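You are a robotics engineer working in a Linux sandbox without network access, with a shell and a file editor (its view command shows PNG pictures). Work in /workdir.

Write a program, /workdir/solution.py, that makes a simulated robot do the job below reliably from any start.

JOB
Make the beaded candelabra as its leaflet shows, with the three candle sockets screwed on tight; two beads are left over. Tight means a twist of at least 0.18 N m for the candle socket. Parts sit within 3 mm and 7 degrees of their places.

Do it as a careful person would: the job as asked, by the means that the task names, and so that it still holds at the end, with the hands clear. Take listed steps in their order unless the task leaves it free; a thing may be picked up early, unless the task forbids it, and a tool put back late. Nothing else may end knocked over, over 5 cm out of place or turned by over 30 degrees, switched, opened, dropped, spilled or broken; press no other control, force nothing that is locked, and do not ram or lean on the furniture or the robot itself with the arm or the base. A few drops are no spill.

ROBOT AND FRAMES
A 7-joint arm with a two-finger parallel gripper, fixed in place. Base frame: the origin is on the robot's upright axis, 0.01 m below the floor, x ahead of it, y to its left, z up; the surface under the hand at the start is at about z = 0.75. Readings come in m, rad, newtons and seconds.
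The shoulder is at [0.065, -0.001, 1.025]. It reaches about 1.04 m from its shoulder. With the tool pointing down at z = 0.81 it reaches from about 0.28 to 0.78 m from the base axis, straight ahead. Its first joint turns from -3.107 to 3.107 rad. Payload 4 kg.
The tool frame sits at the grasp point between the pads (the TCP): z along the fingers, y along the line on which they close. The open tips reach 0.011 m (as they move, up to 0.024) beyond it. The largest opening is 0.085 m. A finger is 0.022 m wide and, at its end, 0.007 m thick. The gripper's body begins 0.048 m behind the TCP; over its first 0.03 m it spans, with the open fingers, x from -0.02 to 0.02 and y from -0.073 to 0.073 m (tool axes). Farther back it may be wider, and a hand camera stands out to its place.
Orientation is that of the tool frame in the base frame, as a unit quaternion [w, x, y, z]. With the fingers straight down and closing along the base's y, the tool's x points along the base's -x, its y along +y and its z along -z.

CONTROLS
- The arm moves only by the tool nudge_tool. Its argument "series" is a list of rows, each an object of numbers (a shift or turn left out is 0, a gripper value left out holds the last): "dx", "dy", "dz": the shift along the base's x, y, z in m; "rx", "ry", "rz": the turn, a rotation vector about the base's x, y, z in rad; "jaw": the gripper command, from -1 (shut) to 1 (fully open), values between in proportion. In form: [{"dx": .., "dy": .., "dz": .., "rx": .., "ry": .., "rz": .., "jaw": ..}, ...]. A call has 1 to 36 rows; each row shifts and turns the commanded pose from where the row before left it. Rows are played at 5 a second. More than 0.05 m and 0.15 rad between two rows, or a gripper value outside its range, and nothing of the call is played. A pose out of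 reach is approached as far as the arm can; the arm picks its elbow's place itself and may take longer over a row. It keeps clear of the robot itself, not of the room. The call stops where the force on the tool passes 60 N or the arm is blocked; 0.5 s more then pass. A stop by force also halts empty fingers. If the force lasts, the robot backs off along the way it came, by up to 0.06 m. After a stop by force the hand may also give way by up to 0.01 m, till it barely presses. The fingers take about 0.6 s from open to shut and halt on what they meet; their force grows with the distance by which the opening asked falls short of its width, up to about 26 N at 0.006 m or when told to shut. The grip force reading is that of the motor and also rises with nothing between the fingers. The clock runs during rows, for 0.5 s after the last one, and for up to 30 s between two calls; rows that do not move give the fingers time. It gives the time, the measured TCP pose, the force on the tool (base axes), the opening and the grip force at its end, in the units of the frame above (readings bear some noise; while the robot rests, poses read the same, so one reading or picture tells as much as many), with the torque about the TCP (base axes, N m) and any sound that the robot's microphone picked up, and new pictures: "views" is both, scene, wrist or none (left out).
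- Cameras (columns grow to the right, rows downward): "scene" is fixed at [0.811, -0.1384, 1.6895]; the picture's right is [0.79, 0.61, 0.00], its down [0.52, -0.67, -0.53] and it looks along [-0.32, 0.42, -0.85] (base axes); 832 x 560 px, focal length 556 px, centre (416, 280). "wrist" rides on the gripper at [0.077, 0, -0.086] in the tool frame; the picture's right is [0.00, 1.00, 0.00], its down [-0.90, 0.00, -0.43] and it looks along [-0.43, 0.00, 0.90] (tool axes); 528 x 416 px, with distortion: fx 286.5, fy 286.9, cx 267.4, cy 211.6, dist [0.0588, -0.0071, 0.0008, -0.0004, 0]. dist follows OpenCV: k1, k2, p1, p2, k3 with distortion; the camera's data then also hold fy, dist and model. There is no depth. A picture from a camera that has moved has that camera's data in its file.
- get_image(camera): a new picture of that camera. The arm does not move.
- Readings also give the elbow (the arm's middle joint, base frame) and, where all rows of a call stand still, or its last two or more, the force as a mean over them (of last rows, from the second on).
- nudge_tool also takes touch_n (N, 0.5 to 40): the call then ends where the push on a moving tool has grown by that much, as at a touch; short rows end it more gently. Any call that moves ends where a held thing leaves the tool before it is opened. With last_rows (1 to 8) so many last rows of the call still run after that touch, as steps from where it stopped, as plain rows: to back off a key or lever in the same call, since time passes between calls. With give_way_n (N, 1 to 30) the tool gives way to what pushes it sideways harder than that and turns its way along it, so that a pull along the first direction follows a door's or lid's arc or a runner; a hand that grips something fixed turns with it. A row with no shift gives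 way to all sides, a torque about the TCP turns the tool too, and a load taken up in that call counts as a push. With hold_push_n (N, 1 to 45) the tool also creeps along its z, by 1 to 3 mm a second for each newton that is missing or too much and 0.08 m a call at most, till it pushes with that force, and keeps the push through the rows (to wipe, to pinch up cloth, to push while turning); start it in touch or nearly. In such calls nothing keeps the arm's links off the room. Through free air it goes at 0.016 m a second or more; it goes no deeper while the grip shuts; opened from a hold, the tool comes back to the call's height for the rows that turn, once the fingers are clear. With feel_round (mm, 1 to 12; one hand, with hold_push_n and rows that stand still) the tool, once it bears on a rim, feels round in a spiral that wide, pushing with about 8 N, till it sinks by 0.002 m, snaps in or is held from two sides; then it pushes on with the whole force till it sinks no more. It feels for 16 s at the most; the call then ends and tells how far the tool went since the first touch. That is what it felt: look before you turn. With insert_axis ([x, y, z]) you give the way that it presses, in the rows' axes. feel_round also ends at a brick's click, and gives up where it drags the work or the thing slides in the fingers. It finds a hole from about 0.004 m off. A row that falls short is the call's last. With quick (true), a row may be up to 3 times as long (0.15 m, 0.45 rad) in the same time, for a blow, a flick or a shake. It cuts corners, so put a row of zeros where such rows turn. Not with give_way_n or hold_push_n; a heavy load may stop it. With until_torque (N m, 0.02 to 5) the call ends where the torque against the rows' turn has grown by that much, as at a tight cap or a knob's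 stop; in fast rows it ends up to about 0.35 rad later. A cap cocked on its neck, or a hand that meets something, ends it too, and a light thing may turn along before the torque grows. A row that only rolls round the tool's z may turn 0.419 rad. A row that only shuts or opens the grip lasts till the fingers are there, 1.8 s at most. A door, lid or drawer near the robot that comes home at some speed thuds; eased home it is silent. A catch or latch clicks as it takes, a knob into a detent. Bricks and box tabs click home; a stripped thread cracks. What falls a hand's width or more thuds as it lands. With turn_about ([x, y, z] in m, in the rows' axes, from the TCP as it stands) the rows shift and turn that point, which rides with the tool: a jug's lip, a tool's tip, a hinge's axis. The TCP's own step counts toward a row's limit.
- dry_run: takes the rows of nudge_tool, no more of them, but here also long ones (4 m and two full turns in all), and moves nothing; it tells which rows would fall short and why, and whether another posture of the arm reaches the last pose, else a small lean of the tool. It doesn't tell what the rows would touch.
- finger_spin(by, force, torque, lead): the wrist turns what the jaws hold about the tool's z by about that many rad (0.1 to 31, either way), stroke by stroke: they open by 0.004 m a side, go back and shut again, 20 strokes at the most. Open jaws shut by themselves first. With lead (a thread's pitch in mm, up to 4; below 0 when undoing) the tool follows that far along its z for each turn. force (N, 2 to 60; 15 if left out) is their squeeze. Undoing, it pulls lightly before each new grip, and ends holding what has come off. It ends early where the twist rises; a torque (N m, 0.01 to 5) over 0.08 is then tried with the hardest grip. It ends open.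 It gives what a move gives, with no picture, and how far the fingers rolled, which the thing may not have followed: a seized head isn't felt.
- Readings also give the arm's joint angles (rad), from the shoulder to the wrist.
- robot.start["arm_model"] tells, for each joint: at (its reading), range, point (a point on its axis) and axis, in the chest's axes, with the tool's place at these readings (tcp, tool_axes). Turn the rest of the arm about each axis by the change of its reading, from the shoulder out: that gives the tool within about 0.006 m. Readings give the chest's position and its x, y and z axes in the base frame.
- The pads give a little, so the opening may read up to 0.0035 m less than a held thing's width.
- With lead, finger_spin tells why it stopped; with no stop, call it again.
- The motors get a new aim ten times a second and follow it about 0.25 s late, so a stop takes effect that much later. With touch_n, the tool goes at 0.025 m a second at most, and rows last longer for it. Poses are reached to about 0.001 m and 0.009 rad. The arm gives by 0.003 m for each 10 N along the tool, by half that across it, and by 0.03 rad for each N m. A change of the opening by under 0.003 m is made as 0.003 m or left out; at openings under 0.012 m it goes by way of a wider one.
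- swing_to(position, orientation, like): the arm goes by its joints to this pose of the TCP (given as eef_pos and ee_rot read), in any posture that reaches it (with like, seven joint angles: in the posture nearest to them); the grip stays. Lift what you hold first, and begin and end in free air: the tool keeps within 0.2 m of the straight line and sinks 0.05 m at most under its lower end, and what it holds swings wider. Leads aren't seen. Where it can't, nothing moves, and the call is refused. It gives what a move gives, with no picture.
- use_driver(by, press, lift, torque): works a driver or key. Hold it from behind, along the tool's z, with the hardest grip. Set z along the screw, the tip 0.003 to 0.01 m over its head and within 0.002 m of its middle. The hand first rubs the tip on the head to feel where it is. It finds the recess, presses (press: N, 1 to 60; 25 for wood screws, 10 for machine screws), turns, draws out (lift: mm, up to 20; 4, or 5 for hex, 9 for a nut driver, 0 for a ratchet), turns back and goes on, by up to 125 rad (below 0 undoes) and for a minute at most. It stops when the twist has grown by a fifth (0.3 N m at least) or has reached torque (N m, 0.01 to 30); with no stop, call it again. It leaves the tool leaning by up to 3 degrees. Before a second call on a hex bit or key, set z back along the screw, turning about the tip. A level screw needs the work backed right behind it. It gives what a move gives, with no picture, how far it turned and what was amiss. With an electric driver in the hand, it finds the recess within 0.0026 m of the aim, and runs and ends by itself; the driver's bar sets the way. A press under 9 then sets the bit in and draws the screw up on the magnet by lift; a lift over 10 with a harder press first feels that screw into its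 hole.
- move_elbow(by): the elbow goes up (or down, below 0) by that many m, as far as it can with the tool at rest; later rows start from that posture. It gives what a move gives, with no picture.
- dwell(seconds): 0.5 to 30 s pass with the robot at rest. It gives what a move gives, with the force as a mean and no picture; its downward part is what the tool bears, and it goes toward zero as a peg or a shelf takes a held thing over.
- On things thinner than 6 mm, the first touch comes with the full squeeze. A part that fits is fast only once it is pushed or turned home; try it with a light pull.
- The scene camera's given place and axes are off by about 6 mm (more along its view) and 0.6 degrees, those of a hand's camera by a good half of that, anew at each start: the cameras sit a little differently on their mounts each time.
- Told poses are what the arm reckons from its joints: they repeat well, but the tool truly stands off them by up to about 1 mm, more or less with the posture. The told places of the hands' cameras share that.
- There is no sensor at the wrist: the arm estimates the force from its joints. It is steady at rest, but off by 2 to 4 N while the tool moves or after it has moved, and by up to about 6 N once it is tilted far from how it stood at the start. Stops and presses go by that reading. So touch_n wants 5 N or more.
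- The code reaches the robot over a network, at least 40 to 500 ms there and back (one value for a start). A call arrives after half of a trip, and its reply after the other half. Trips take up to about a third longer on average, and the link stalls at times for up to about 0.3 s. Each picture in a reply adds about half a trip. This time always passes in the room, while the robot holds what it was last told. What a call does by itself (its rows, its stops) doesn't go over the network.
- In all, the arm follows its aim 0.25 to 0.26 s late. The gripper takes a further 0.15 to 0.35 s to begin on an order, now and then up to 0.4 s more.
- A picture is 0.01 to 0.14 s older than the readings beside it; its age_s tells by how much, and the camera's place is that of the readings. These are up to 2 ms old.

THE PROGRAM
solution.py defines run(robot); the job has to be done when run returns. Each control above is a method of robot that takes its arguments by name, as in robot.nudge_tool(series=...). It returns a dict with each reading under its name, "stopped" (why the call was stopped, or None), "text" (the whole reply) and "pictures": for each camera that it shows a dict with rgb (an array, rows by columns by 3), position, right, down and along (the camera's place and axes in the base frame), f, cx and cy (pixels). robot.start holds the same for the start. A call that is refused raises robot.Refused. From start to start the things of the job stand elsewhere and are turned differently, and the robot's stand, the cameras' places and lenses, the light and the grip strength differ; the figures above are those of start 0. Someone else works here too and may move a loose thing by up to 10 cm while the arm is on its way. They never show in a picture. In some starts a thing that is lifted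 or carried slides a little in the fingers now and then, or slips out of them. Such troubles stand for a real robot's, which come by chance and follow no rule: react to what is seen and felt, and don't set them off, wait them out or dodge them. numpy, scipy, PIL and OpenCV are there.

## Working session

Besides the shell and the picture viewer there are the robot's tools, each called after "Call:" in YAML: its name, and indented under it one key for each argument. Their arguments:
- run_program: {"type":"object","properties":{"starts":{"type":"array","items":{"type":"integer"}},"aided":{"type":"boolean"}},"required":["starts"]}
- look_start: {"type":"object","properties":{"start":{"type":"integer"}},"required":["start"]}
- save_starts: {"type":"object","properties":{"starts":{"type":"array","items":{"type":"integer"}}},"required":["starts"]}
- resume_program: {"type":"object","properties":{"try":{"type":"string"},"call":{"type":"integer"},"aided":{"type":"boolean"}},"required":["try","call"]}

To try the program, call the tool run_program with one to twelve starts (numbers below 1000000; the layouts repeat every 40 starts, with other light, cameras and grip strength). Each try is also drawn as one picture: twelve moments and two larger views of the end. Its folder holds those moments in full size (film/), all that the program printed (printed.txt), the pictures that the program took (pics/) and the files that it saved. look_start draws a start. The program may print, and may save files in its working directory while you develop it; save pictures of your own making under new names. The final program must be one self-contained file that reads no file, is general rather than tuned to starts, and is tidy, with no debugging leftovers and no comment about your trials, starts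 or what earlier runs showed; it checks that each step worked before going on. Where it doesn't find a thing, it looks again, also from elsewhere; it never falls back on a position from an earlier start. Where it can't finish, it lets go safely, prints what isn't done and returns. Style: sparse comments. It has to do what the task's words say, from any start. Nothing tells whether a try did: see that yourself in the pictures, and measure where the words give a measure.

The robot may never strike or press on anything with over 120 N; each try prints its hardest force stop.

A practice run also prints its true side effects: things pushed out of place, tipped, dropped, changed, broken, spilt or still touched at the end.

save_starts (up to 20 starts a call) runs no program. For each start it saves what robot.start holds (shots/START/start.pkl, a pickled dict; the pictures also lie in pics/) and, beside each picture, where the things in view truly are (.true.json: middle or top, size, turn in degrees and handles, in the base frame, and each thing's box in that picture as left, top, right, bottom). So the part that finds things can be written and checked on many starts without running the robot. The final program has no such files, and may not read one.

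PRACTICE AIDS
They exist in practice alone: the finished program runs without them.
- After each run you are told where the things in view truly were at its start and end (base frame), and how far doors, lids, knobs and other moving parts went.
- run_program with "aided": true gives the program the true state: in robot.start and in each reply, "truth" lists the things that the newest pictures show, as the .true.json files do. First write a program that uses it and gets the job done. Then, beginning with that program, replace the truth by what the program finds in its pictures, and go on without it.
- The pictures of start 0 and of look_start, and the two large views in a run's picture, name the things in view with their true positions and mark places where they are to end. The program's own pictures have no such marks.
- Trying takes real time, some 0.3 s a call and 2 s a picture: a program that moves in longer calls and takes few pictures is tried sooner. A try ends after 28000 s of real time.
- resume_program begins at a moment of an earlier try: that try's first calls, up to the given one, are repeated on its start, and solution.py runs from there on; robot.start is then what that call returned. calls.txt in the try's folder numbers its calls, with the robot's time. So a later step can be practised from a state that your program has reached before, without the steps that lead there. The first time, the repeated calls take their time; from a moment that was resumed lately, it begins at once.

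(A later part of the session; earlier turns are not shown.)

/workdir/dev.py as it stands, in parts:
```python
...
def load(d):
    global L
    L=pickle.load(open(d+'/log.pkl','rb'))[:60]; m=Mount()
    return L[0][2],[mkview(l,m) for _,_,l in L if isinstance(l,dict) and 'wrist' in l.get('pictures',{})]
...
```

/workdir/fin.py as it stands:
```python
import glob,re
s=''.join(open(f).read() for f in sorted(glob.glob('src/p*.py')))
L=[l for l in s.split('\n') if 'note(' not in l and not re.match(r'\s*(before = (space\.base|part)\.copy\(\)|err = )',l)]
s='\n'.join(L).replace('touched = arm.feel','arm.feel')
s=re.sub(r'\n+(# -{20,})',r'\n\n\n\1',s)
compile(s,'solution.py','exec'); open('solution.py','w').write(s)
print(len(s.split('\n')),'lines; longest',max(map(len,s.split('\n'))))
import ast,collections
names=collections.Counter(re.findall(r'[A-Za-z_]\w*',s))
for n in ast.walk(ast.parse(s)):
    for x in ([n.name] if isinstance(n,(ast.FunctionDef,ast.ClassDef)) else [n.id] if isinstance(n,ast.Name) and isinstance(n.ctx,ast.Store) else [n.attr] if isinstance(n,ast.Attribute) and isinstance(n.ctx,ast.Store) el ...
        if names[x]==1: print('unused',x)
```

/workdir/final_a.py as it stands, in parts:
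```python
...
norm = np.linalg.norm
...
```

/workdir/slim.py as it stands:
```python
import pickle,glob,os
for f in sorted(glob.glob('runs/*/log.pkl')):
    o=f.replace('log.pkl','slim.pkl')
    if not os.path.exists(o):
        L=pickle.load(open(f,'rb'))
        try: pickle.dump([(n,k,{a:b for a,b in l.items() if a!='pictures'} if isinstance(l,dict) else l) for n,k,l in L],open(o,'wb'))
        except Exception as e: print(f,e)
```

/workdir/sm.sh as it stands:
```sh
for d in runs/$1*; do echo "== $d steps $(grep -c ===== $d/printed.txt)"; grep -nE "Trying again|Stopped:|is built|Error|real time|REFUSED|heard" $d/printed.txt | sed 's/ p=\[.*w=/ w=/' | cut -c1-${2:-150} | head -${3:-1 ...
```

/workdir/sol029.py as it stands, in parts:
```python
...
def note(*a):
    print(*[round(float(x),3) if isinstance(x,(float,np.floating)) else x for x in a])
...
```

Call:
run_program:
  starts: [2,16,29,32,28,35]
  aided: true

```text
start 2: the program ran to its end; ended at 2256 s after 1417 calls; force stops 0; side effects: none; picture: runs/029_start2/film.png
truly, at the start (base frame, m): teal saucer bead middle [0.244, 0.622, 0.768], turned -42.0 degrees; pink ball bead middle [0.41, 0.579, 0.776], turned -42.0 degrees; cream barrel bead middle [0.166, 0.532, 0.779], turned -59.0 degrees; drip pan middle [0.621, 0.269, 0.766], turned -109.0 degrees; purple barrel bead middle [0.193, 0.596, 0.779], turned 57.0 degrees; cream saucer bead middle [0.197, 0.455, 0.768], turned -42.0 degrees; teal ball bead middle [0.353, 0.627, 0.776], turned -42.0 degrees; pink saucer bead middle [0.301, 0.573, 0.768], turned -42.0 degrees; cream ball bead middle [0.346, 0.505, 0.776], turned 167.0 degrees; drip pan middle [0.768, 0.203, 0.766], turned 66.0 degrees; teal saucer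 bead middle [0.249, 0.512, 0.768], turned -42.0 degrees; pink ball bead middle [0.277, 0.681, 0.776], turned 176.0 degrees; cream barrel bead middle [0.255, 0.407, 0.779], turned -42.0 degrees; drip pan middle [0.42, 0.273, 0.766], turned 165.0 degrees; candle socket middle [0.48, 0.172, 0.773], turned -173.0 degrees; candle socket middle [0.517, 0.271, 0.773], turned 12.0 degrees
truly, at the end (base frame, m): teal saucer bead middle [0.561, 0.347, 0.79], turned -58.0 degrees; pink ball bead middle [0.437, 0.462, 0.815], turned 48.0 degrees; cream barrel bead middle [0.562, 0.346, 0.85], turned -77.0 degrees; drip pan middle [0.562, 0.347, 0.875], turned 168.0 degrees; purple barrel bead middle [0.5, 0.404, 0.801], turned 26.0 degrees; cream saucer bead middle [0.499, 0.404, 0.828], turned -176.0 degrees; teal ball bead middle [0.499, 0.404, 0.853], turned -158.0 degrees; pink saucer bead middle [0.499, 0.404, 0.877], turned -169.0 degrees; cream ball bead middle [0.499, 0.404, 0.902], turned 163.0 degrees; drip pan middle [0.499, 0.404, 0.923], turned 49.0 degrees; teal saucer bead middle [0.436, 0.462, 0.79], turned -74.0 degrees; pink ball bead middle [0.562, 0.347, 0.815], turned -71.0 degrees; cream barrel bead middle [0.436, 0.462, 0.85], turned -68.0 degrees; drip pan middle [0.437, 0.462, 0.875], turned -86.0 degrees; candle socket middle [0.437, 0.462, 0.892], turned -62.0 degrees; candle socket middle [0.562, 0.347, 0.892], turned -148.0 degrees

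start 16: the program ran to its end; ended at 1836 s after 748 calls; force stops 0; side effects: none; picture: runs/029_start16/film.png
truly, at the start (base frame, m): teal saucer bead middle [0.164, 0.639, 0.749], turned -42.0 degrees; pink ball bead middle [0.33, 0.597, 0.756], turned -42.0 degrees; cream barrel bead middle [0.092, 0.519, 0.759], turned -129.0 degrees; drip pan middle [0.576, 0.319, 0.746], turned -76.0 degrees; purple barrel bead middle [0.114, 0.582, 0.759], turned -42.0 degrees; cream saucer bead middle [0.129, 0.467, 0.749], turned -41.0 degrees; teal ball bead middle [0.273, 0.645, 0.756], turned -42.0 degrees; pink saucer bead middle [0.221, 0.591, 0.749], turned -42.0 degrees; cream ball bead middle [0.278, 0.538, 0.756], turned -42.0 degrees; drip pan middle [0.537, 0.063, 0.746], turned 102.0 degrees; teal saucer bead middle [0.169, 0.53, 0.749], turned -42.0 degrees; pink ball bead middle [0.174, 0.741, 0.747], turned 78.0 degrees; cream barrel bead middle [0.174, 0.425, 0.759], turned -42.0 degrees; drip pan middle [0.312, 0.291, 0.746], turned 90.0 degrees; candle socket middle [0.538, 0.221, 0.754], turned 78.0 degrees; candle socket middle [0.393, 0.263, 0.754], turned 101.0 degrees
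truly, at the end (base frame, m): teal saucer bead middle [0.481, 0.364, 0.771], turned 176.0 degrees; pink ball bead middle [0.354, 0.477, 0.795], turned -70.0 degrees; cream barrel bead middle [0.481, 0.364, 0.83], turned 88.0 degrees; drip pan middle [0.418, 0.421, 0.904], turned -85.0 degrees; purple barrel bead middle [0.418, 0.42, 0.781], turned 44.0 degrees; cream saucer bead middle [0.418, 0.42, 0.809], turned -78.0 degrees; teal ball bead middle [0.418, 0.421, 0.833], turned 28.0 degrees; pink saucer bead middle [0.418, 0.42, 0.858], turned -80.0 degrees; cream ball bead middle [0.418, 0.42, 0.882], turned -74.0 degrees; drip pan middle [0.481, 0.364, 0.855], turned 154.0 degrees; teal saucer bead middle [0.355, 0.477, 0.771], turned 38.0 degrees; pink ball bead middle [0.482, 0.364, 0.795], turned -111.0 degrees; cream barrel bead middle [0.354, 0.477, 0.83], turned 27.0 degrees; drip pan middle [0.354, 0.477, 0.855], turned -170.0 degrees; candle socket middle [0.481, 0.364, 0.873], turned -34.0 degrees; candle socket middle [0.354, 0.478, 0.873], turned 67.0 degrees

start 29: the program ran to its end; ended at 1790 s after 695 calls; force stops 0; side effects: none; picture: runs/029_start29/film.png
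truly, at the start (base frame, m): teal saucer bead middle [0.388, 0.533, 0.762], turned 16.0 degrees; pink ball bead middle [0.544, 0.458, 0.77], turned -48.0 degrees; cream barrel bead middle [0.271, 0.413, 0.773], turned -48.0 degrees; drip pan middle [0.892, 0.157, 0.757], turned 165.0 degrees; purple barrel bead middle [0.335, 0.481, 0.773], turned -10.0 degrees; cream saucer bead middle [0.319, 0.358, 0.762], turned -48.0 degrees; teal ball bead middle [0.493, 0.512, 0.77], turned -48.0 degrees; pink saucer bead middle [0.436, 0.464, 0.762], turned -48.0 degrees; cream ball bead middle [0.504, 0.401, 0.77], turned 49.0 degrees; drip pan middle [0.91, 0.055, 0.76], turned 164.0 degrees; teal saucer bead middle [0.353, 0.415, 0.762], turned -148.0 degrees; pink ball bead middle [0.441, 0.569, 0.77], turned -48.0 degrees; cream barrel bead middle [0.373, 0.277, 0.773], turned -51.0 degrees; drip pan middle [0.538, 0.108, 0.76], turned 113.0 degrees; candle socket middle [0.624, 0.075, 0.767], turned 16.0 degrees; candle socket middle [0.76, 0.1, 0.767], turned -41.0 degrees
truly, at the end (base frame, m): teal saucer bead middle [0.671, 0.212, 0.784], turned 16.0 degrees; pink ball bead middle [0.557, 0.337, 0.809], turned -147.0 degrees; drip pan middle [0.671, 0.211, 0.869], turned 163.0 degrees; purple barrel bead middle [0.614, 0.274, 0.795], turned -7.0 degrees; cream saucer bead middle [0.614, 0.274, 0.822], turned -164.0 degrees; teal ball bead middle [0.614, 0.274, 0.847], turned -29.0 degrees; pink saucer bead middle [0.614, 0.274, 0.871], turned -155.0 degrees; cream ball bead middle [0.614, 0.274, 0.896], turned 56.0 degrees; drip pan middle [0.614, 0.274, 0.917], turned 175.0 degrees; teal saucer bead middle [0.557, 0.338, 0.784], turned 108.0 degrees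; pink ball bead middle [0.67, 0.212, 0.809], turned -53.0 degrees; drip pan middle [0.557, 0.337, 0.869], turned 44.0 degrees; candle socket middle [0.557, 0.337, 0.886], turned -131.0 degrees; candle socket middle [0.671, 0.211, 0.886], turned -162.0 degrees; candle socket middle [0.614, 0.274, 0.935], turned -157.0 degrees; candelabra base middle [0.614, 0.274, 0.841], turned -48.0 degrees

start 32: the program ran to its end; ended at 1623 s after 704 calls; force stops 0; side effects: none; picture: runs/029_start32/film.png
truly, at the start (base frame, m): teal saucer bead middle [0.257, 0.514, 0.754], turned -51.0 degrees; pink ball bead middle [0.414, 0.445, 0.761], turned -51.0 degrees; cream barrel bead middle [0.084, 0.448, 0.748], turned -4.0 degrees; drip pan middle [0.605, 0.08, 0.751], turned -121.0 degrees; purple barrel bead middle [0.198, 0.465, 0.764], turned -51.0 degrees; cream saucer bead middle [0.154, 0.38, 0.754], turned -135.0 degrees; teal ball bead middle [0.365, 0.501, 0.761], turned -51.0 degrees; pink saucer bead middle [0.311, 0.468, 0.754], turned -159.0 degrees; cream ball bead middle [0.353, 0.396, 0.761], turned -51.0 degrees; drip pan middle [0.731, -0.002, 0.751], turned 100.0 degrees; teal saucer bead middle [0.244, 0.404, 0.754], turned -51.0 degrees; pink ball bead middle [0.293, 0.558, 0.761], turned 38.0 degrees; cream barrel bead middle [0.234, 0.276, 0.764], turned 170.0 degrees; drip pan middle [0.365, 0.093, 0.751], turned 70.0 degrees; candle socket middle [0.569, 0.307, 0.759], turned -46.0 degrees; candle socket middle [0.554, 0.022, 0.759], turned -115.0 degrees
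truly, at the end (base frame, m): teal saucer bead middle [0.527, 0.192, 0.776], turned -147.0 degrees; pink ball bead middle [0.42, 0.324, 0.8], turned 43.0 degrees; cream barrel bead middle [0.527, 0.192, 0.835], turned 67.0 degrees; drip pan middle [0.527, 0.193, 0.86], turned 162.0 degrees; purple barrel bead middle [0.473, 0.258, 0.786], turned 169.0 degrees; cream saucer bead middle [0.473, 0.259, 0.814], turned -144.0 degrees; teal ball bead middle [0.473, 0.258, 0.838], turned -62.0 degrees; pink saucer bead middle [0.473, 0.259, 0.863], turned -169.0 degrees; cream ball bead middle [0.473, 0.259, 0.887], turned -55.0 degrees; drip pan middle [0.474, 0.258, 0.909], turned 146.0 degrees; teal saucer bead middle [0.42, 0.324, 0.776], turned 17.0 degrees; pink ball bead middle [0.527, 0.192, 0.8], turned -95.0 degrees; cream barrel bead middle [0.42, 0.325, 0.835], turned 139.0 degrees; drip pan middle [0.42, 0.324, 0.86], turned -72.0 degrees; candle socket middle [0.42, 0.324, 0.878], turned -50.0 degrees; candle socket middle [0.527, 0.192, 0.878], turned -149.0 degrees

start 28: the program ran to its end; ended at 2648 s after 1513 calls; force stops 0; side effects: none; picture: runs/029_start28/film.png
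truly, at the start (base frame, m): teal saucer bead middle [0.506, 0.267, 0.752], turned 72.0 degrees; pink ball bead middle [0.579, 0.128, 0.759], turned -88.0 degrees; cream barrel bead middle [0.362, 0.253, 0.762], turned -90.0 degrees; drip pan middle [0.338, -0.13, 0.749], turned 172.0 degrees; purple barrel bead middle [0.42, 0.275, 0.762], turned -88.0 degrees; cream saucer bead middle [0.343, 0.197, 0.752], turned -88.0 degrees; teal ball bead middle [0.575, 0.202, 0.759], turned -88.0 degrees; pink saucer bead middle [0.501, 0.202, 0.752], turned -88.0 degrees; cream ball bead middle [0.484, 0.148, 0.759], turned -93.0 degrees; drip pan middle [0.525, -0.397, 0.749], turned 175.0 degrees; teal saucer bead middle [0.42, 0.198, 0.752], turned -88.0 degrees; pink ball bead middle [0.573, 0.279, 0.759], turned -88.0 degrees; cream barrel bead middle [0.348, 0.122, 0.762], turned -88.0 degrees; drip pan middle [0.419, -0.171, 0.749], turned -85.0 degrees; candle socket middle [0.573, -0.234, 0.757], turned -34.0 degrees; candle socket middle [0.497, -0.219, 0.757], turned -54.0 degrees
truly, at the end (base frame, m): teal saucer bead middle [0.516, -0.141, 0.774], turned -28.0 degrees; pink ball bead middle [0.512, 0.029, 0.798], turned 8.0 degrees; cream barrel bead middle [0.516, -0.142, 0.833], turned -119.0 degrees; drip pan middle [0.513, 0.029, 0.858], turned -147.0 degrees; purple barrel bead middle [0.514, -0.056, 0.784], turned -108.0 degrees; cream saucer bead middle [0.513, -0.056, 0.812], turned 129.0 degrees; teal ball bead middle [0.514, -0.057, 0.836], turned 140.0 degrees; pink saucer bead middle [0.514, -0.056, 0.861], turned 143.0 degrees; cream ball bead middle [0.514, -0.056, 0.885], turned 153.0 degrees; drip pan middle [0.514, -0.056, 0.907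], turned 108.0 degrees; teal saucer bead middle [0.513, 0.028, 0.774], turned -136.0 degrees; pink ball bead middle [0.515, -0.142, 0.798], turned 136.0 degrees; cream barrel bead middle [0.512, 0.029, 0.833], turned -138.0 degrees; drip pan middle [0.516, -0.141, 0.858], turned -38.0 degrees; candle socket middle [0.514, -0.056, 0.924], turned -58.0 degrees; candle socket middle [0.515, -0.141, 0.876], turned -49.0 degrees

start 35: the program ran to its end; ended at 2009 s after 1211 calls; force stops 0; side effects: none; picture: runs/029_start35/film.png
truly, at the start (base frame, m): teal saucer bead middle [0.176, 0.594, 0.751], turned -45.0 degrees; pink ball bead middle [0.338, 0.541, 0.759], turned -45.0 degrees; cream barrel bead middle [0.095, 0.497, 0.762], turned -67.0 degrees; drip pan middle [0.615, 0.281, 0.749], turned -50.0 degrees; purple barrel bead middle [0.122, 0.541, 0.762], turned -45.0 degrees; cream saucer bead middle [0.118, 0.432, 0.751], turned -45.0 degrees; teal ball bead middle [0.285, 0.593, 0.759], turned -45.0 degrees; pink saucer bead middle [0.23, 0.542, 0.751], turned -45.0 degrees; cream ball bead middle [0.298, 0.513, 0.759], turned -132.0 degrees; drip pan middle [0.499, -0.011, 0.749], turned 26.0 degrees; teal saucer bead middle [0.174, 0.484, 0.751], turned -45.0 degrees; pink ball bead middle [0.231, 0.648, 0.759], turned -45.0 degrees; cream barrel bead middle [0.192, 0.388, 0.762], turned -38.0 degrees; drip pan middle [0.556, 0.194, 0.749], turned -27.0 degrees; candle socket middle [0.46, 0.077, 0.757], turned -44.0 degrees; candle socket middle [0.321, 0.231, 0.757], turned -4.0 degrees
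truly, at the end (base frame, m): teal saucer bead middle [0.474, 0.299, 0.773], turned 177.0 degrees; pink ball bead middle [0.356, 0.422, 0.798], turned 31.0 degrees; cream barrel bead middle [0.475, 0.299, 0.833], turned 140.0 degrees; drip pan middle [0.416, 0.36, 0.907], turned -48.0 degrees; purple barrel bead middle [0.416, 0.36, 0.784], turned -2.0 degrees; cream saucer bead middle [0.416, 0.36, 0.811], turned -94.0 degrees; teal ball bead middle [0.415, 0.361, 0.836], turned -94.0 degrees; pink saucer bead middle [0.416, 0.36, 0.86], turned -93.0 degrees; cream ball bead middle [0.415, 0.361, 0.885], turned -60.0 degrees; drip pan middle [0.357, 0.422, 0.858], turned 168.0 degrees; teal saucer bead middle [0.358, 0.422, 0.773], turned -95.0 degrees; pink ball bead middle [0.474, 0.299, 0.798], turned -70.0 degrees; cream barrel bead middle [0.357, 0.422, 0.833], turned 41.0 degrees; drip pan middle [0.475, 0.299, 0.858], turned 3.0 degrees; candle socket middle [0.474, 0.299, 0.875], turned -149.0 degrees; candle socket middle [0.357, 0.422, 0.875], turned 96.0 degrees
```

```bash
cd /workdir && cp final_a.py solution.py; export OMP_NUM_THREADS=1 OPENBLAS_NUM_THREADS=1; sh sm.sh 029 120 10; for d in runs/029*; do echo $d $(grep -h "twists" $d/printed.txt | sed 's/twists//' | tr '\n' ' '); done; python slim.py >/dev/null; python t29.py 'runs/029*' 400; cat > t31.py <<'EOF'
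import pickle,glob,sys,numpy as np
for d in sorted(glob.glob(sys.argv[1])):
    L=[x for x in pickle.load(open(d+'/slim.pkl','rb')) if isinstance(x[2],dict)]
    E=np.array([l['elbow'][2] for n,k,l in L]); F=np.array([l['force'] for n,k,l in L])
    print(d[14:],'elbow %.2f'%E.min(),'F %.0f'%np.linalg.norm(F,axis=1).max(),end=' | ')
EOF
python t31.py 'runs/029*'
```

```text
== runs/029_start16 steps 17
71:Trying again: the purple barrel is no longer where it was
930:The candelabra is built.
933:real time 2783
== runs/029_start2 steps 17
1231:Trying again: the gold socket is no longer where it was
1595:The candelabra is built.
1598:real time 5229
== runs/029_start28 steps 17
1168:Trying again: the fingers did not close on the gold drip pan
1694:The candelabra is built.
1697:real time 6284
== runs/029_start29 steps 17
865:The candelabra is built.
868:real time 2796
== runs/029_start32 steps 17
874:The candelabra is built.
877:real time 2690
== runs/029_start35 steps 17
1384:The candelabra is built.
1387:real time 4442
runs/029_start16 [0.417] [0.421] [0.42]
runs/029_start2 [0.258] [0.258 0.287] [0.258 0.287 0.339] [0.355] [0.355 0.202] [0.355 0.202 0.304] [0.275] [0.275 0.275] [0.275 0.275 0.364]
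runs/029_start28 [0.371] [0.371 0.289] [0.371 0.289 0.224] [0.303] [0.303 0.372] [0.303 0.372 0.337] [0.227] [0.227 0.178] [0.227 0.178 0.36 ] [0.227 0.178 0.36 0.325]
runs/029_start29 [0.452] [0.411] [0.402]
runs/029_start32 [0.414] [0.416] [0.404]
runs/029_start35 [0.333] [0.333 0.387] [0.333 0.387 0.351] [0.329] [0.329 0.404] [0.37] [0.37 0.341] [0.37 0.341 0.421]
029 16 g32 | r24.9 10 | r24.8 12 | r24.9 ?
029 2 g22 | r24.7 14(2) | r25.1 12 | r24.9 ?
029 28 g20 | r25.0 ? | r25.1 11 | r24.5 11
029 29 g40 | r25.1 13 | r24.8 11 | r24.7 ?
029 32 g44 | r24.8 12 | r25.0 12 | r25.0 ?
029 35 g26 | r24.9 18(2) | r25.0 14 | r25.2 ?
16 elbow 1.11 F 7 | 2 elbow 1.16 F 6 | 28 elbow 1.14 F 5 | 29 elbow 1.11 F 5 | 32 elbow 1.15 F 7 | 35 elbow 1.10 F 7 | 
```

```bash
cd /workdir && python fin.py && cmp solution.py final_a.py && grep -c "note(\|truth\|open(" solution.py; grep -n "#" solution.py | cut -c1-140
```

```text
1566 lines; longest 120
unused run
unused __str__
0
53:# ---------------------------------------------------------------- the kit
116:# round the mat, clear of the walls beyond the tray and the leaflet
119:# the leaflet's steps in their order: rod, colour, shape
206:# ---------------------------------------------------------------- pictures
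208:# hue range in degrees, and the saturations over which a colour sets in, once the mat is balanced to grey
425:# ---------------------------------------------------------------- the arm
615:# ---------------------------------------------------------------- finding things
876:# ---------------------------------------------------------------- planning
884:# rest: the part's pose after setting it down for a better grip, or None if this grip can thread it
1131:# ---------------------------------------------------------------- the job
1136:# twists in N m: the socket is down, it is as tight as asked, it needs no more
1139:# offsets in mm, in the tool's x and y, at which a bore is tried on its rod
1142:# tool poses over the mat: x, y, z, yaw and pitch; the first three face the leaflet
1160:    # ---- moving about
1190:    # ---- getting to know the table
1280:    # ---- picking
1388:    # ---- building
```

Call:
run_program:
  starts: [143,287,394,421,530,666,757,813,945,1003]

```text
start 143: the program ran to its end; ended at 2203 s after 1187 calls; force stops 0; side effects: none; picture: runs/030_start143/film.png
truly, at the start (base frame, m): teal saucer bead middle [0.495, 0.22, 0.768], turned -86.0 degrees; pink ball bead middle [0.584, 0.073, 0.775], turned -86.0 degrees; cream barrel bead middle [0.341, 0.208, 0.778], turned -86.0 degrees; drip pan middle [0.655, -0.377, 0.765], turned 168.0 degrees; purple barrel bead middle [0.401, 0.229, 0.778], turned 99.0 degrees; cream saucer bead middle [0.327, 0.148, 0.768], turned -123.0 degrees; teal ball bead middle [0.577, 0.148, 0.775], turned -86.0 degrees; pink saucer bead middle [0.517, 0.157, 0.768], turned 29.0 degrees; cream ball bead middle [0.506, 0.068, 0.775], turned -86.0 degrees; drip pan middle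 [0.391, -0.506, 0.761], turned 146.0 degrees; teal saucer bead middle [0.422, 0.138, 0.768], turned -86.0 degrees; pink ball bead middle [0.556, 0.226, 0.775], turned -145.0 degrees; cream barrel bead middle [0.33, 0.03, 0.778], turned -20.0 degrees; drip pan middle [0.461, -0.348, 0.765], turned 74.0 degrees; candle socket middle [0.366, -0.122, 0.773], turned -22.0 degrees; candle socket middle [0.453, -0.255, 0.773], turned 152.0 degrees
truly, at the end (base frame, m): teal saucer bead middle [0.529, -0.198, 0.79], turned -91.0 degrees; pink ball bead middle [0.52, -0.029, 0.814], turned -74.0 degrees; cream barrel bead middle [0.53, -0.198, 0.849], turned -115.0 degrees; drip pan middle [0.525, -0.114, 0.923], turned 100.0 degrees; purple barrel bead middle [0.524, -0.114, 0.8], turned -45.0 degrees; cream saucer bead middle [0.525, -0.113, 0.828], turned 110.0 degrees; teal ball bead middle [0.525, -0.114, 0.852], turned -93.0 degrees; pink saucer bead middle [0.525, -0.113, 0.876], turned 28.0 degrees; cream ball bead middle [0.525, -0.114, 0.901], turned 166.0 degrees; drip pan middle [0.53, -0.199, 0.874], turned 146.0 degrees; teal saucer bead middle [0.52, -0.029, 0.79], turned -91.0 degrees; pink ball bead middle [0.53, -0.199, 0.814], turned -147.0 degrees; cream barrel bead middle [0.52, -0.029, 0.849], turned 51.0 degrees; drip pan middle [0.52, -0.029, 0.874], turned 15.0 degrees; candle socket middle [0.52, -0.029, 0.891], turned -22.0 degrees; candle socket middle [0.525, -0.114, 0.94], turned 161.0 degrees
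Trying again: the purple barrel is no longer where it was
Trying again: stopped in row 8: the held thing left the tool; the commanded pose is now the measured one
The candelabra is built.

start 287: the program ran to its end; ended at 1880 s after 788 calls; force stops 0; side effects: none; picture: runs/030_start287/film.png
truly, at the start (base frame, m): teal saucer bead middle [0.182, 0.669, 0.765], turned -156.0 degrees; pink ball bead middle [0.369, 0.602, 0.772], turned -43.0 degrees; cream barrel bead middle [0.116, 0.528, 0.775], turned -129.0 degrees; drip pan middle [0.561, 0.457, 0.762], turned -43.0 degrees; purple barrel bead middle [0.139, 0.571, 0.775], turned -124.0 degrees; cream saucer bead middle [0.153, 0.485, 0.765], turned -43.0 degrees; teal ball bead middle [0.314, 0.652, 0.772], turned -43.0 degrees; pink saucer bead middle [0.261, 0.6, 0.765], turned -43.0 degrees; cream ball bead middle [0.297, 0.539, 0.772], turned 20.0 degrees; teal saucer bead middle [0.207, 0.54, 0.765], turned -43.0 degrees; pink ball bead middle [0.261, 0.684, 0.772], turned 152.0 degrees; cream barrel bead middle [0.211, 0.412, 0.775], turned 104.0 degrees; drip pan middle [0.4, 0.265, 0.762], turned -154.0 degrees; candle socket middle [0.489, 0.232, 0.77], turned 152.0 degrees; candle socket middle [0.312, 0.339, 0.77], turned -45.0 degrees; candle socket middle [0.504, 0.115, 0.77], turned -34.0 degrees
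truly, at the end (base frame, m): teal saucer bead middle [0.514, 0.366, 0.787], turned -174.0 degrees; pink ball bead middle [0.391, 0.484, 0.811], turned 49.0 degrees; cream barrel bead middle [0.514, 0.367, 0.846], turned 95.0 degrees; drip pan middle [0.514, 0.367, 0.871], turned -135.0 degrees; purple barrel bead middle [0.453, 0.425, 0.797], turned -46.0 degrees; cream saucer bead middle [0.454, 0.425, 0.825], turned -90.0 degrees; teal ball bead middle [0.453, 0.425, 0.849], turned 20.0 degrees; pink saucer bead middle [0.453, 0.425, 0.873], turned -75.0 degrees; cream ball bead middle [0.453, 0.426, 0.898], turned 90.0 degrees; drip pan middle [0.453, 0.425, 0.92], turned 176.0 degrees; teal saucer bead middle [0.391, 0.484, 0.787], turned -84.0 degrees; pink ball bead middle [0.514, 0.366, 0.811], turned 178.0 degrees; cream barrel bead middle [0.391, 0.484, 0.846], turned 70.0 degrees; drip pan middle [0.391, 0.484, 0.871], turned -45.0 degrees; candle socket middle [0.453, 0.425, 0.937], turned 50.0 degrees; candle socket middle [0.391, 0.484, 0.888], turned 26.0 degrees
Trying again: the gold socket has slid in the fingers
The candelabra is built.

start 394: the program ran to its end; ended at 2144 s after 1293 calls; force stops 0; side effects: none; picture: runs/030_start394/film.png
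truly, at the start (base frame, m): teal saucer bead middle [0.498, 0.19, 0.767], turned 94.0 degrees; pink ball bead middle [0.549, 0.053, 0.775], turned 85.0 degrees; cream barrel bead middle [0.335, 0.224, 0.778], turned -122.0 degrees; drip pan middle [0.604, -0.334, 0.765], turned 168.0 degrees; purple barrel bead middle [0.412, 0.198, 0.778], turned -151.0 degrees; cream saucer bead middle [0.361, 0.123, 0.767], turned -92.0 degrees; teal ball bead middle [0.593, 0.114, 0.775], turned -92.0 degrees; pink saucer bead middle [0.518, 0.119, 0.767], turned -92.0 degrees; cream ball bead middle [0.492, 0.027, 0.775], turned -120.0 degrees; drip pan middle [0.441, -0.468, 0.765], turned -156.0 degrees; teal saucer bead middle [0.429, 0.134, 0.767], turned 165.0 degrees; pink ball bead middle [0.578, 0.224, 0.775], turned 61.0 degrees; cream barrel bead middle [0.37, 0.018, 0.778], turned 109.0 degrees; drip pan middle [0.496, -0.322, 0.765], turned -8.0 degrees; candle socket middle [0.339, -0.342, 0.773], turned 103.0 degrees; candle socket middle [0.409, -0.265, 0.773], turned 90.0 degrees
truly, at the end (base frame, m): teal saucer bead middle [0.511, -0.225, 0.789], turned -44.0 degrees; pink ball bead middle [0.519, -0.056, 0.814], turned 95.0 degrees; cream barrel bead middle [0.511, -0.226, 0.849], turned -156.0 degrees; drip pan middle [0.515, -0.141, 0.923], turned -161.0 degrees; purple barrel bead middle [0.515, -0.14, 0.8], turned -162.0 degrees; cream saucer bead middle [0.515, -0.14, 0.827], turned -117.0 degrees; teal ball bead middle [0.515, -0.14, 0.852], turned 153.0 degrees; pink saucer bead middle [0.515, -0.141, 0.876], turned 146.0 degrees; cream ball bead middle [0.515, -0.14, 0.901], turned -141.0 degrees; drip pan middle [0.511, -0.226, 0.874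], turned -96.0 degrees; teal saucer bead middle [0.519, -0.055, 0.789], turned 165.0 degrees; pink ball bead middle [0.511, -0.226, 0.814], turned 43.0 degrees; cream barrel bead middle [0.519, -0.056, 0.849], turned 113.0 degrees; drip pan middle [0.519, -0.056, 0.874], turned 30.0 degrees; candle socket middle [0.519, -0.055, 0.891], turned 130.0 degrees; candle socket middle [0.511, -0.225, 0.891], turned 149.0 degrees
Trying again: the pink ball is no longer where it was
The candelabra is built.

start 421: the program ran to its end; ended at 1787 s after 785 calls; force stops 0; side effects: none; picture: runs/030_start421/film.png
truly, at the start (base frame, m): teal saucer bead middle [0.317, 0.559, 0.752], turned -51.0 degrees; pink ball bead middle [0.474, 0.491, 0.759], turned -51.0 degrees; cream barrel bead middle [0.174, 0.467, 0.762], turned 144.0 degrees; drip pan middle [0.404, 0.184, 0.749], turned -93.0 degrees; purple barrel bead middle [0.283, 0.522, 0.762], turned 117.0 degrees; cream saucer bead middle [0.244, 0.403, 0.752], turned -51.0 degrees; teal ball bead middle [0.424, 0.527, 0.759], turned -61.0 degrees; pink saucer bead middle [0.366, 0.502, 0.752], turned -51.0 degrees; cream ball bead middle [0.414, 0.441, 0.759], turned -51.0 degrees; drip pan middle [0.786, 0.023, 0.747], turned -73.0 degrees; teal saucer bead middle [0.305, 0.45, 0.752], turned -51.0 degrees; pink ball bead middle [0.355, 0.612, 0.759], turned 128.0 degrees; cream barrel bead middle [0.262, 0.336, 0.762], turned -129.0 degrees; drip pan middle [0.621, 0.082, 0.749], turned 167.0 degrees; candle socket middle [0.572, 0.417, 0.757], turned -54.0 degrees; candle socket middle [0.537, 0.15, 0.757], turned -98.0 degrees
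truly, at the end (base frame, m): teal saucer bead middle [0.588, 0.238, 0.774], turned -87.0 degrees; pink ball bead middle [0.481, 0.369, 0.798], turned 44.0 degrees; cream barrel bead middle [0.588, 0.238, 0.833], turned 113.0 degrees; drip pan middle [0.48, 0.37, 0.858], turned -90.0 degrees; purple barrel bead middle [0.534, 0.304, 0.784], turned 86.0 degrees; cream saucer bead middle [0.534, 0.304, 0.812], turned 173.0 degrees; teal ball bead middle [0.533, 0.304, 0.836], turned -59.0 degrees; pink saucer bead middle [0.534, 0.304, 0.861], turned -63.0 degrees; cream ball bead middle [0.534, 0.304, 0.885], turned -169.0 degrees; drip pan middle [0.534, 0.304, 0.907], turned 118.0 degrees; teal saucer bead middle [0.481, 0.37, 0.774], turned 38.0 degrees; pink ball bead middle [0.587, 0.238, 0.798], turned -9.0 degrees; cream barrel bead middle [0.48, 0.37, 0.833], turned -51.0 degrees; drip pan middle [0.587, 0.238, 0.858], turned 96.0 degrees; candle socket middle [0.534, 0.304, 0.925], turned 31.0 degrees; candle socket middle [0.48, 0.37, 0.876], turned -57.0 degrees
Trying again: the teal saucer is no longer where it was
The candelabra is built.

start 530: the program ran to its end; ended at 2131 s after 1104 calls; force stops 0; side effects: none; picture: runs/030_start530/film.png
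truly, at the start (base frame, m): teal saucer bead middle [0.375, 0.522, 0.758], turned -149.0 degrees; pink ball bead middle [0.544, 0.461, 0.766], turned -50.0 degrees; cream barrel bead middle [0.291, 0.451, 0.769], turned 149.0 degrees; drip pan middle [0.827, 0.154, 0.756], turned 139.0 degrees; purple barrel bead middle [0.328, 0.478, 0.769], turned -50.0 degrees; cream saucer bead middle [0.256, 0.395, 0.758], turned 25.0 degrees; teal ball bead middle [0.509, 0.507, 0.766], turned 148.0 degrees; pink saucer bead middle [0.436, 0.471, 0.758], turned -50.0 degrees; cream ball bead middle [0.493, 0.439, 0.766], turned 50.0 degrees; drip pan middle [0.872, 0.02, 0.756], turned 106.0 degrees; teal saucer bead middle [0.375, 0.418, 0.758], turned -50.0 degrees; pink ball bead middle [0.445, 0.576, 0.766], turned -50.0 degrees; cream barrel bead middle [0.384, 0.312, 0.769], turned -145.0 degrees; drip pan middle [0.695, 0.072, 0.756], turned -139.0 degrees; candle socket middle [0.572, 0.033, 0.764], turned -21.0 degrees; candle socket middle [0.631, 0.05, 0.764], turned -9.0 degrees
truly, at the end (base frame, m): teal saucer bead middle [0.659, 0.209, 0.78], turned 94.0 degrees; pink ball bead middle [0.552, 0.34, 0.805], turned -43.0 degrees; cream barrel bead middle [0.659, 0.209, 0.84], turned 137.0 degrees; drip pan middle [0.66, 0.209, 0.865], turned -93.0 degrees; purple barrel bead middle [0.605, 0.275, 0.791], turned -73.0 degrees; cream saucer bead middle [0.606, 0.275, 0.818], turned -9.0 degrees; teal ball bead middle [0.606, 0.275, 0.843], turned 21.0 degrees; pink saucer bead middle [0.606, 0.275, 0.867], turned -50.0 degrees; cream ball bead middle [0.605, 0.275, 0.892], turned 54.0 degrees; drip pan middle [0.605, 0.275, 0.914], turned 68.0 degrees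; teal saucer bead middle [0.552, 0.34, 0.78], turned -36.0 degrees; pink ball bead middle [0.66, 0.209, 0.805], turned -136.0 degrees; cream barrel bead middle [0.551, 0.34, 0.84], turned -138.0 degrees; drip pan middle [0.552, 0.34, 0.865], turned 143.0 degrees; candle socket middle [0.552, 0.34, 0.882], turned -40.0 degrees; candle socket middle [0.66, 0.209, 0.882], turned -123.0 degrees
Trying again: stopped in row 19: the held thing left the tool; the commanded pose is now the measured one
Trying again: the gold socket has slid in the fingers
The candelabra is built.

start 666: the program ran to its end; ended at 2362 s after 1345 calls; force stops 0; side effects: none; picture: runs/030_start666/film.png
truly, at the start (base frame, m): teal saucer bead middle [0.532, 0.26, 0.755], turned -94.0 degrees; pink ball bead middle [0.602, 0.113, 0.762], turned 20.0 degrees; cream barrel bead middle [0.378, 0.268, 0.765], turned -94.0 degrees; drip pan middle [0.543, -0.266, 0.752], turned 18.0 degrees; purple barrel bead middle [0.43, 0.245, 0.765], turned -12.0 degrees; cream saucer bead middle [0.345, 0.185, 0.755], turned -175.0 degrees; teal ball bead middle [0.598, 0.197, 0.762], turned -38.0 degrees; pink saucer bead middle [0.529, 0.185, 0.755], turned -94.0 degrees; cream ball bead middle [0.522, 0.108, 0.762], turned -94.0 degrees; drip pan middle [0.421, -0.346, 0.752], turned 89.0 degrees; teal saucer bead middle [0.449, 0.188, 0.755], turned -94.0 degrees; pink ball bead middle [0.609, 0.254, 0.762], turned -94.0 degrees; cream barrel bead middle [0.37, 0.12, 0.765], turned -94.0 degrees; drip pan middle [0.628, -0.383, 0.749], turned 141.0 degrees; candle socket middle [0.42, -0.227, 0.76], turned 34.0 degrees; candle socket middle [0.605, -0.164, 0.76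], turned -96.0 degrees
truly, at the end (base frame, m): teal saucer bead middle [0.508, -0.16, 0.777], turned 128.0 degrees; pink ball bead middle [0.527, 0.009, 0.801], turned 104.0 degrees; cream barrel bead middle [0.508, -0.16, 0.836], turned 121.0 degrees; drip pan middle [0.508, -0.16, 0.861], turned 49.0 degrees; purple barrel bead middle [0.518, -0.076, 0.787], turned -30.0 degrees; cream saucer bead middle [0.518, -0.076, 0.815], turned 54.0 degrees; teal ball bead middle [0.518, -0.075, 0.839], turned -156.0 degrees; pink saucer bead middle [0.518, -0.075, 0.864], turned 135.0 degrees; cream ball bead middle [0.518, -0.075, 0.888], turned 143.0 degrees; drip pan middle [0.527, 0.009, 0.861], turned -139.0 degrees; teal saucer bead middle [0.527, 0.009, 0.777], turned -144.0 degrees; pink ball bead middle [0.508, -0.16, 0.801], turned -120.0 degrees; cream barrel bead middle [0.527, 0.009, 0.836], turned -139.0 degrees; drip pan middle [0.518, -0.075, 0.91], turned 71.0 degrees; candle socket middle [0.528, 0.009, 0.879], turned -16.0 degrees; candle socket middle [0.518, -0.075, 0.928], turned -126.0 degrees
Trying again: the fingers met something on the way to the pink ball
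Trying again: the gold socket has slid in the fingers
The candelabra is built.

start 757: the program ran to its end; ended at 1909 s after 866 calls; force stops 0; side effects: none; picture: runs/030_start757/film.png
truly, at the start (base frame, m): teal saucer bead middle [0.52, 0.216, 0.763], turned -94.0 degrees; pink ball bead middle [0.584, 0.049, 0.77], turned -68.0 degrees; cream barrel bead middle [0.365, 0.224, 0.773], turned -94.0 degrees; drip pan middle [0.578, -0.459, 0.76], turned 62.0 degrees; purple barrel bead middle [0.434, 0.219, 0.773], turned -124.0 degrees; cream saucer bead middle [0.347, 0.144, 0.763], turned 42.0 degrees; teal ball bead middle [0.591, 0.134, 0.77], turned -94.0 degrees; pink saucer bead middle [0.517, 0.141, 0.763], turned -94.0 degrees; cream ball bead middle [0.51, 0.064, 0.77], turned -94.0 degrees; drip pan middle [0.434, -0.505, 0.754], turned 134.0 degrees; teal saucer bead middle [0.436, 0.144, 0.763], turned -94.0 degrees; pink ball bead middle [0.596, 0.21, 0.77], turned -94.0 degrees; cream barrel bead middle [0.335, 0.072, 0.773], turned 69.0 degrees; drip pan middle [0.51, -0.325, 0.76], turned -54.0 degrees; candle socket middle [0.413, -0.254, 0.768], turned -178.0 degrees; candle socket middle [0.331, -0.159, 0.768], turned -105.0 degrees
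truly, at the end (base frame, m): teal saucer bead middle [0.498, -0.204, 0.785], turned -123.0 degrees; pink ball bead middle [0.51, -0.033, 0.809], turned 177.0 degrees; cream barrel bead middle [0.497, -0.203, 0.844], turned -121.0 degrees; drip pan middle [0.504, -0.119, 0.918], turned -5.0 degrees; purple barrel bead middle [0.504, -0.119, 0.795], turned -163.0 degrees; cream saucer bead middle [0.504, -0.118, 0.823], turned 28.0 degrees; teal ball bead middle [0.503, -0.119, 0.847], turned -106.0 degrees; pink saucer bead middle [0.503, -0.119, 0.872], turned -106.0 degrees; cream ball bead middle [0.503, -0.118, 0.896], turned 152.0 degrees; drip pan middle [0.497, -0.204, 0.869], turned -141.0 degrees; teal saucer bead middle [0.51, -0.034, 0.785], turned -111.0 degrees; pink ball bead middle [0.498, -0.203, 0.809], turned -116.0 degrees; cream barrel bead middle [0.509, -0.033, 0.844], turned 138.0 degrees; drip pan middle [0.51, -0.034, 0.869], turned -7.0 degrees; candle socket middle [0.498, -0.203, 0.887], turned 152.0 degrees; candle socket middle [0.51, -0.034, 0.887], turned -102.0 degrees
Trying again: the cream saucer is no longer where it was
The candelabra is built.

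start 813: the program ran to its end; ended at 2201 s after 1214 calls; force stops 0; side effects: none; picture: runs/030_start813/film.png
truly, at the start (base frame, m): teal saucer bead middle [0.339, 0.585, 0.768], turned 162.0 degrees; pink ball bead middle [0.483, 0.53, 0.776], turned -45.0 degrees; cream barrel bead middle [0.172, 0.481, 0.779], turned -143.0 degrees; drip pan middle [0.716, 0.249, 0.766], turned -163.0 degrees; purple barrel bead middle [0.267, 0.528, 0.779], turned -45.0 degrees; cream saucer bead middle [0.263, 0.419, 0.768], turned -45.0 degrees; teal ball bead middle [0.429, 0.581, 0.776], turned -45.0 degrees; pink saucer bead middle [0.396, 0.537, 0.768], turned -33.0 degrees; cream ball bead middle [0.428, 0.475, 0.776], turned -45.0 degrees; drip pan middle [0.84, 0.169, 0.766], turned -10.0 degrees; teal saucer bead middle [0.304, 0.486, 0.768], turned 17.0 degrees; pink ball bead middle [0.375, 0.636, 0.776], turned -45.0 degrees; cream barrel bead middle [0.318, 0.368, 0.779], turned -45.0 degrees; drip pan middle [0.52, 0.222, 0.766], turned 179.0 degrees; candle socket middle [0.574, 0.454, 0.773], turned 26.0 degrees; candle socket middle [0.642, 0.124, 0.773], turned -132.0 degrees
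truly, at the end (base frame, m): teal saucer bead middle [0.619, 0.289, 0.79], turned 142.0 degrees; pink ball bead middle [0.501, 0.412, 0.815], turned -148.0 degrees; cream barrel bead middle [0.62, 0.289, 0.849], turned -168.0 degrees; drip pan middle [0.62, 0.289, 0.874], turned -135.0 degrees; purple barrel bead middle [0.561, 0.351, 0.801], turned 178.0 degrees; cream saucer bead middle [0.561, 0.351, 0.828], turned -54.0 degrees; teal ball bead middle [0.561, 0.35, 0.853], turned -144.0 degrees; pink saucer bead middle [0.561, 0.35, 0.877], turned -148.0 degrees; cream ball bead middle [0.561, 0.35, 0.901], turned -156.0 degrees; drip pan middle [0.561, 0.35, 0.923], turned -1.0 degrees; teal saucer bead middle [0.502, 0.411, 0.79], turned -3.0 degrees; pink ball bead middle [0.62, 0.288, 0.815], turned -173.0 degrees; cream barrel bead middle [0.503, 0.412, 0.849], turned -153.0 degrees; drip pan middle [0.502, 0.411, 0.874], turned -156.0 degrees; candle socket middle [0.62, 0.289, 0.892], turned -158.0 degrees; candle socket middle [0.502, 0.412, 0.892], turned 140.0 degrees
The candelabra is built.

start 945: the program ran to its end; ended at 2125 s after 1275 calls; force stops 0; side effects: none; picture: runs/030_start945/film.png
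truly, at the start (base frame, m): teal saucer bead middle [0.316, 0.584, 0.767], turned -42.0 degrees; pink ball bead middle [0.482, 0.539, 0.774], turned -42.0 degrees; cream barrel bead middle [0.228, 0.501, 0.777], turned -21.0 degrees; drip pan middle [0.887, 0.202, 0.764], turned 95.0 degrees; purple barrel bead middle [0.266, 0.528, 0.777], turned -42.0 degrees; cream saucer bead middle [0.289, 0.401, 0.767], turned 180.0 degrees; teal ball bead middle [0.398, 0.577, 0.774], turned -20.0 degrees; pink saucer bead middle [0.38, 0.513, 0.767], turned 147.0 degrees; cream ball bead middle [0.429, 0.482, 0.774], turned -42.0 degrees; drip pan middle [0.789, 0.091, 0.764], turned -1.0 degrees; teal saucer bead middle [0.32, 0.474, 0.767], turned -42.0 degrees; pink ball bead middle [0.369, 0.641, 0.774], turned -42.0 degrees; cream barrel bead middle [0.338, 0.35, 0.777], turned 56.0 degrees; drip pan middle [0.688, 0.157, 0.764], turned 34.0 degrees; candle socket middle [0.652, 0.395, 0.772], turned -143.0 degrees; candle socket middle [0.63, 0.097, 0.772], turned 105.0 degrees
truly, at the end (base frame, m): teal saucer bead middle [0.63, 0.305, 0.789], turned -39.0 degrees; pink ball bead middle [0.506, 0.421, 0.813], turned -141.0 degrees; cream barrel bead middle [0.629, 0.305, 0.848], turned -147.0 degrees; drip pan middle [0.567, 0.363, 0.922], turned 75.0 degrees; purple barrel bead middle [0.567, 0.363, 0.799], turned -47.0 degrees; cream saucer bead middle [0.568, 0.362, 0.827], turned -167.0 degrees; teal ball bead middle [0.567, 0.363, 0.851], turned -150.0 degrees; pink saucer bead middle [0.568, 0.363, 0.876], turned 144.0 degrees; cream ball bead middle [0.567, 0.363, 0.9], turned -153.0 degrees; drip pan middle [0.629, 0.304, 0.873], turned -109.0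 degrees; teal saucer bead middle [0.505, 0.422, 0.789], turned -32.0 degrees; pink ball bead middle [0.63, 0.305, 0.813], turned 146.0 degrees; cream barrel bead middle [0.506, 0.421, 0.848], turned -53.0 degrees; drip pan middle [0.506, 0.421, 0.873], turned -37.0 degrees; candle socket middle [0.506, 0.421, 0.891], turned -37.0 degrees; candle socket middle [0.629, 0.305, 0.891], turned -59.0 degrees
The candelabra is built.

start 1003: the program ran to its end; ended at 2187 s after 864 calls; force stops 0; side effects: none; picture: runs/030_start1003/film.png
truly, at the start (base frame, m): teal saucer bead middle [0.254, 0.631, 0.76], turned -44.0 degrees; pink ball bead middle [0.418, 0.582, 0.768], turned -44.0 degrees; cream barrel bead middle [0.148, 0.518, 0.771], turned -44.0 degrees; drip pan middle [0.645, 0.263, 0.758], turned 135.0 degrees; purple barrel bead middle [0.188, 0.572, 0.771], turned 147.0 degrees; cream saucer bead middle [0.233, 0.448, 0.76], turned 140.0 degrees; teal ball bead middle [0.363, 0.632, 0.768], turned -44.0 degrees; pink saucer bead middle [0.328, 0.574, 0.76], turned -45.0 degrees; cream ball bead middle [0.382, 0.509, 0.768], turned -44.0 degrees; drip pan middle [0.778, 0.202, 0.758], turned 78.0 degrees; teal saucer bead middle [0.255, 0.521, 0.76], turned -44.0 degrees; pink ball bead middle [0.288, 0.686, 0.768], turned -10.0 degrees; cream barrel bead middle [0.29, 0.421, 0.771], turned 37.0 degrees; drip pan middle [0.354, 0.293, 0.758], turned 132.0 degrees; candle socket middle [0.529, 0.234, 0.765], turned 117.0 degrees; candle socket middle [0.502, 0.277, 0.765], turned -94.0 degrees
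truly, at the end (base frame, m): teal saucer bead middle [0.562, 0.345, 0.782], turned -75.0 degrees; pink ball bead middle [0.439, 0.463, 0.807], turned -70.0 degrees; cream barrel bead middle [0.561, 0.345, 0.841], turned 180.0 degrees; drip pan middle [0.562, 0.345, 0.866], turned 56.0 degrees; purple barrel bead middle [0.5, 0.404, 0.793], turned 2.0 degrees; cream saucer bead middle [0.5, 0.404, 0.82], turned 14.0 degrees; teal ball bead middle [0.5, 0.404, 0.845], turned -45.0 degrees; pink saucer bead middle [0.5, 0.404, 0.869], turned -57.0 degrees; cream ball bead middle [0.5, 0.404, 0.893], turned 119.0 degrees; drip pan middle [0.5, 0.404, 0.915], turned 165.0 degrees; teal saucer bead middle [0.439, 0.462, 0.782], turned 29.0 degrees; pink ball bead middle [0.561, 0.345, 0.807], turned -80.0 degrees; cream barrel bead middle [0.439, 0.462, 0.841], turned 18.0 degrees; drip pan middle [0.439, 0.463, 0.866], turned 112.0 degrees; candle socket middle [0.561, 0.344, 0.884], turned -164.0 degrees; candle socket middle [0.439, 0.462, 0.884], turned -79.0 degrees
Trying again: the gold socket has slid in the fingers
Trying again: stopped in row 1: the held thing left the tool; the commanded pose is now the measured one
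The candelabra is built.
```

```bash
cd /workdir; for d in runs/030*; do echo "== $d"; cut -c1-150 $d/printed.txt; done; ls runs/030_start143 runs/030_start143/film; tail -3 runs/030_start143/calls.txt | cut -c1-200
```

```text
== runs/030_start1003
Trying again: the gold socket has slid in the fingers
Trying again: stopped in row 1: the held thing left the tool; the commanded pose is now the measured one
The candelabra is built.
== runs/030_start143
Trying again: the purple barrel is no longer where it was
Trying again: stopped in row 8: the held thing left the tool; the commanded pose is now the measured one
The candelabra is built.
== runs/030_start287
Trying again: the gold socket has slid in the fingers
The candelabra is built.
== runs/030_start394
Trying again: the pink ball is no longer where it was
The candelabra is built.
== runs/030_start421
Trying again: the teal saucer is no longer where it was
The candelabra is built.
== runs/030_start530
Trying again: stopped in row 19: the held thing left the tool; the commanded pose is now the measured one
Trying again: the gold socket has slid in the fingers
The candelabra is built.
== runs/030_start666
Trying again: the fingers met something on the way to the pink ball
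Trying again: the gold socket has slid in the fingers
The candelabra is built.
== runs/030_start757
Trying again: the cream saucer is no longer where it was
The candelabra is built.
== runs/030_start813
The candelabra is built.
== runs/030_start945
The candelabra is built.
runs/030_start143:
calls.txt
film
film.png
pics
printed.txt
solution.py

runs/030_start143/film:
00_0s.png
01_46s.png
02_122s.png
03_172s.png
04_292s.png
05_457s.png
06_706s.png
07_976s.png
08_1199s.png
09_1408s.png
10_1797s.png
11_2203s.png
1185 2201.2 s nudge_tool
1186 2202.2 s nudge_tool
1187 2203.2 s nudge_tool
```

```bash
cd /workdir && python - <<'EOF'
import glob,cv2,numpy as np
D=sorted(glob.glob('runs/030*'))
print(cv2.imread(D[0]+'/film.png').shape, cv2.imread(sorted(glob.glob(D[0]+'/film/*'))[-1]).shape, sorted(glob.glob(D[0]+'/pics/*'))[-3:])
EOF
```

```text
(1000, 1280, 3) (400, 640, 3) ['runs/030_start1003/pics/927_wrist.png', 'runs/030_start1003/pics/929_wrist.json', 'runs/030_start1003/pics/929_wrist.png']
```

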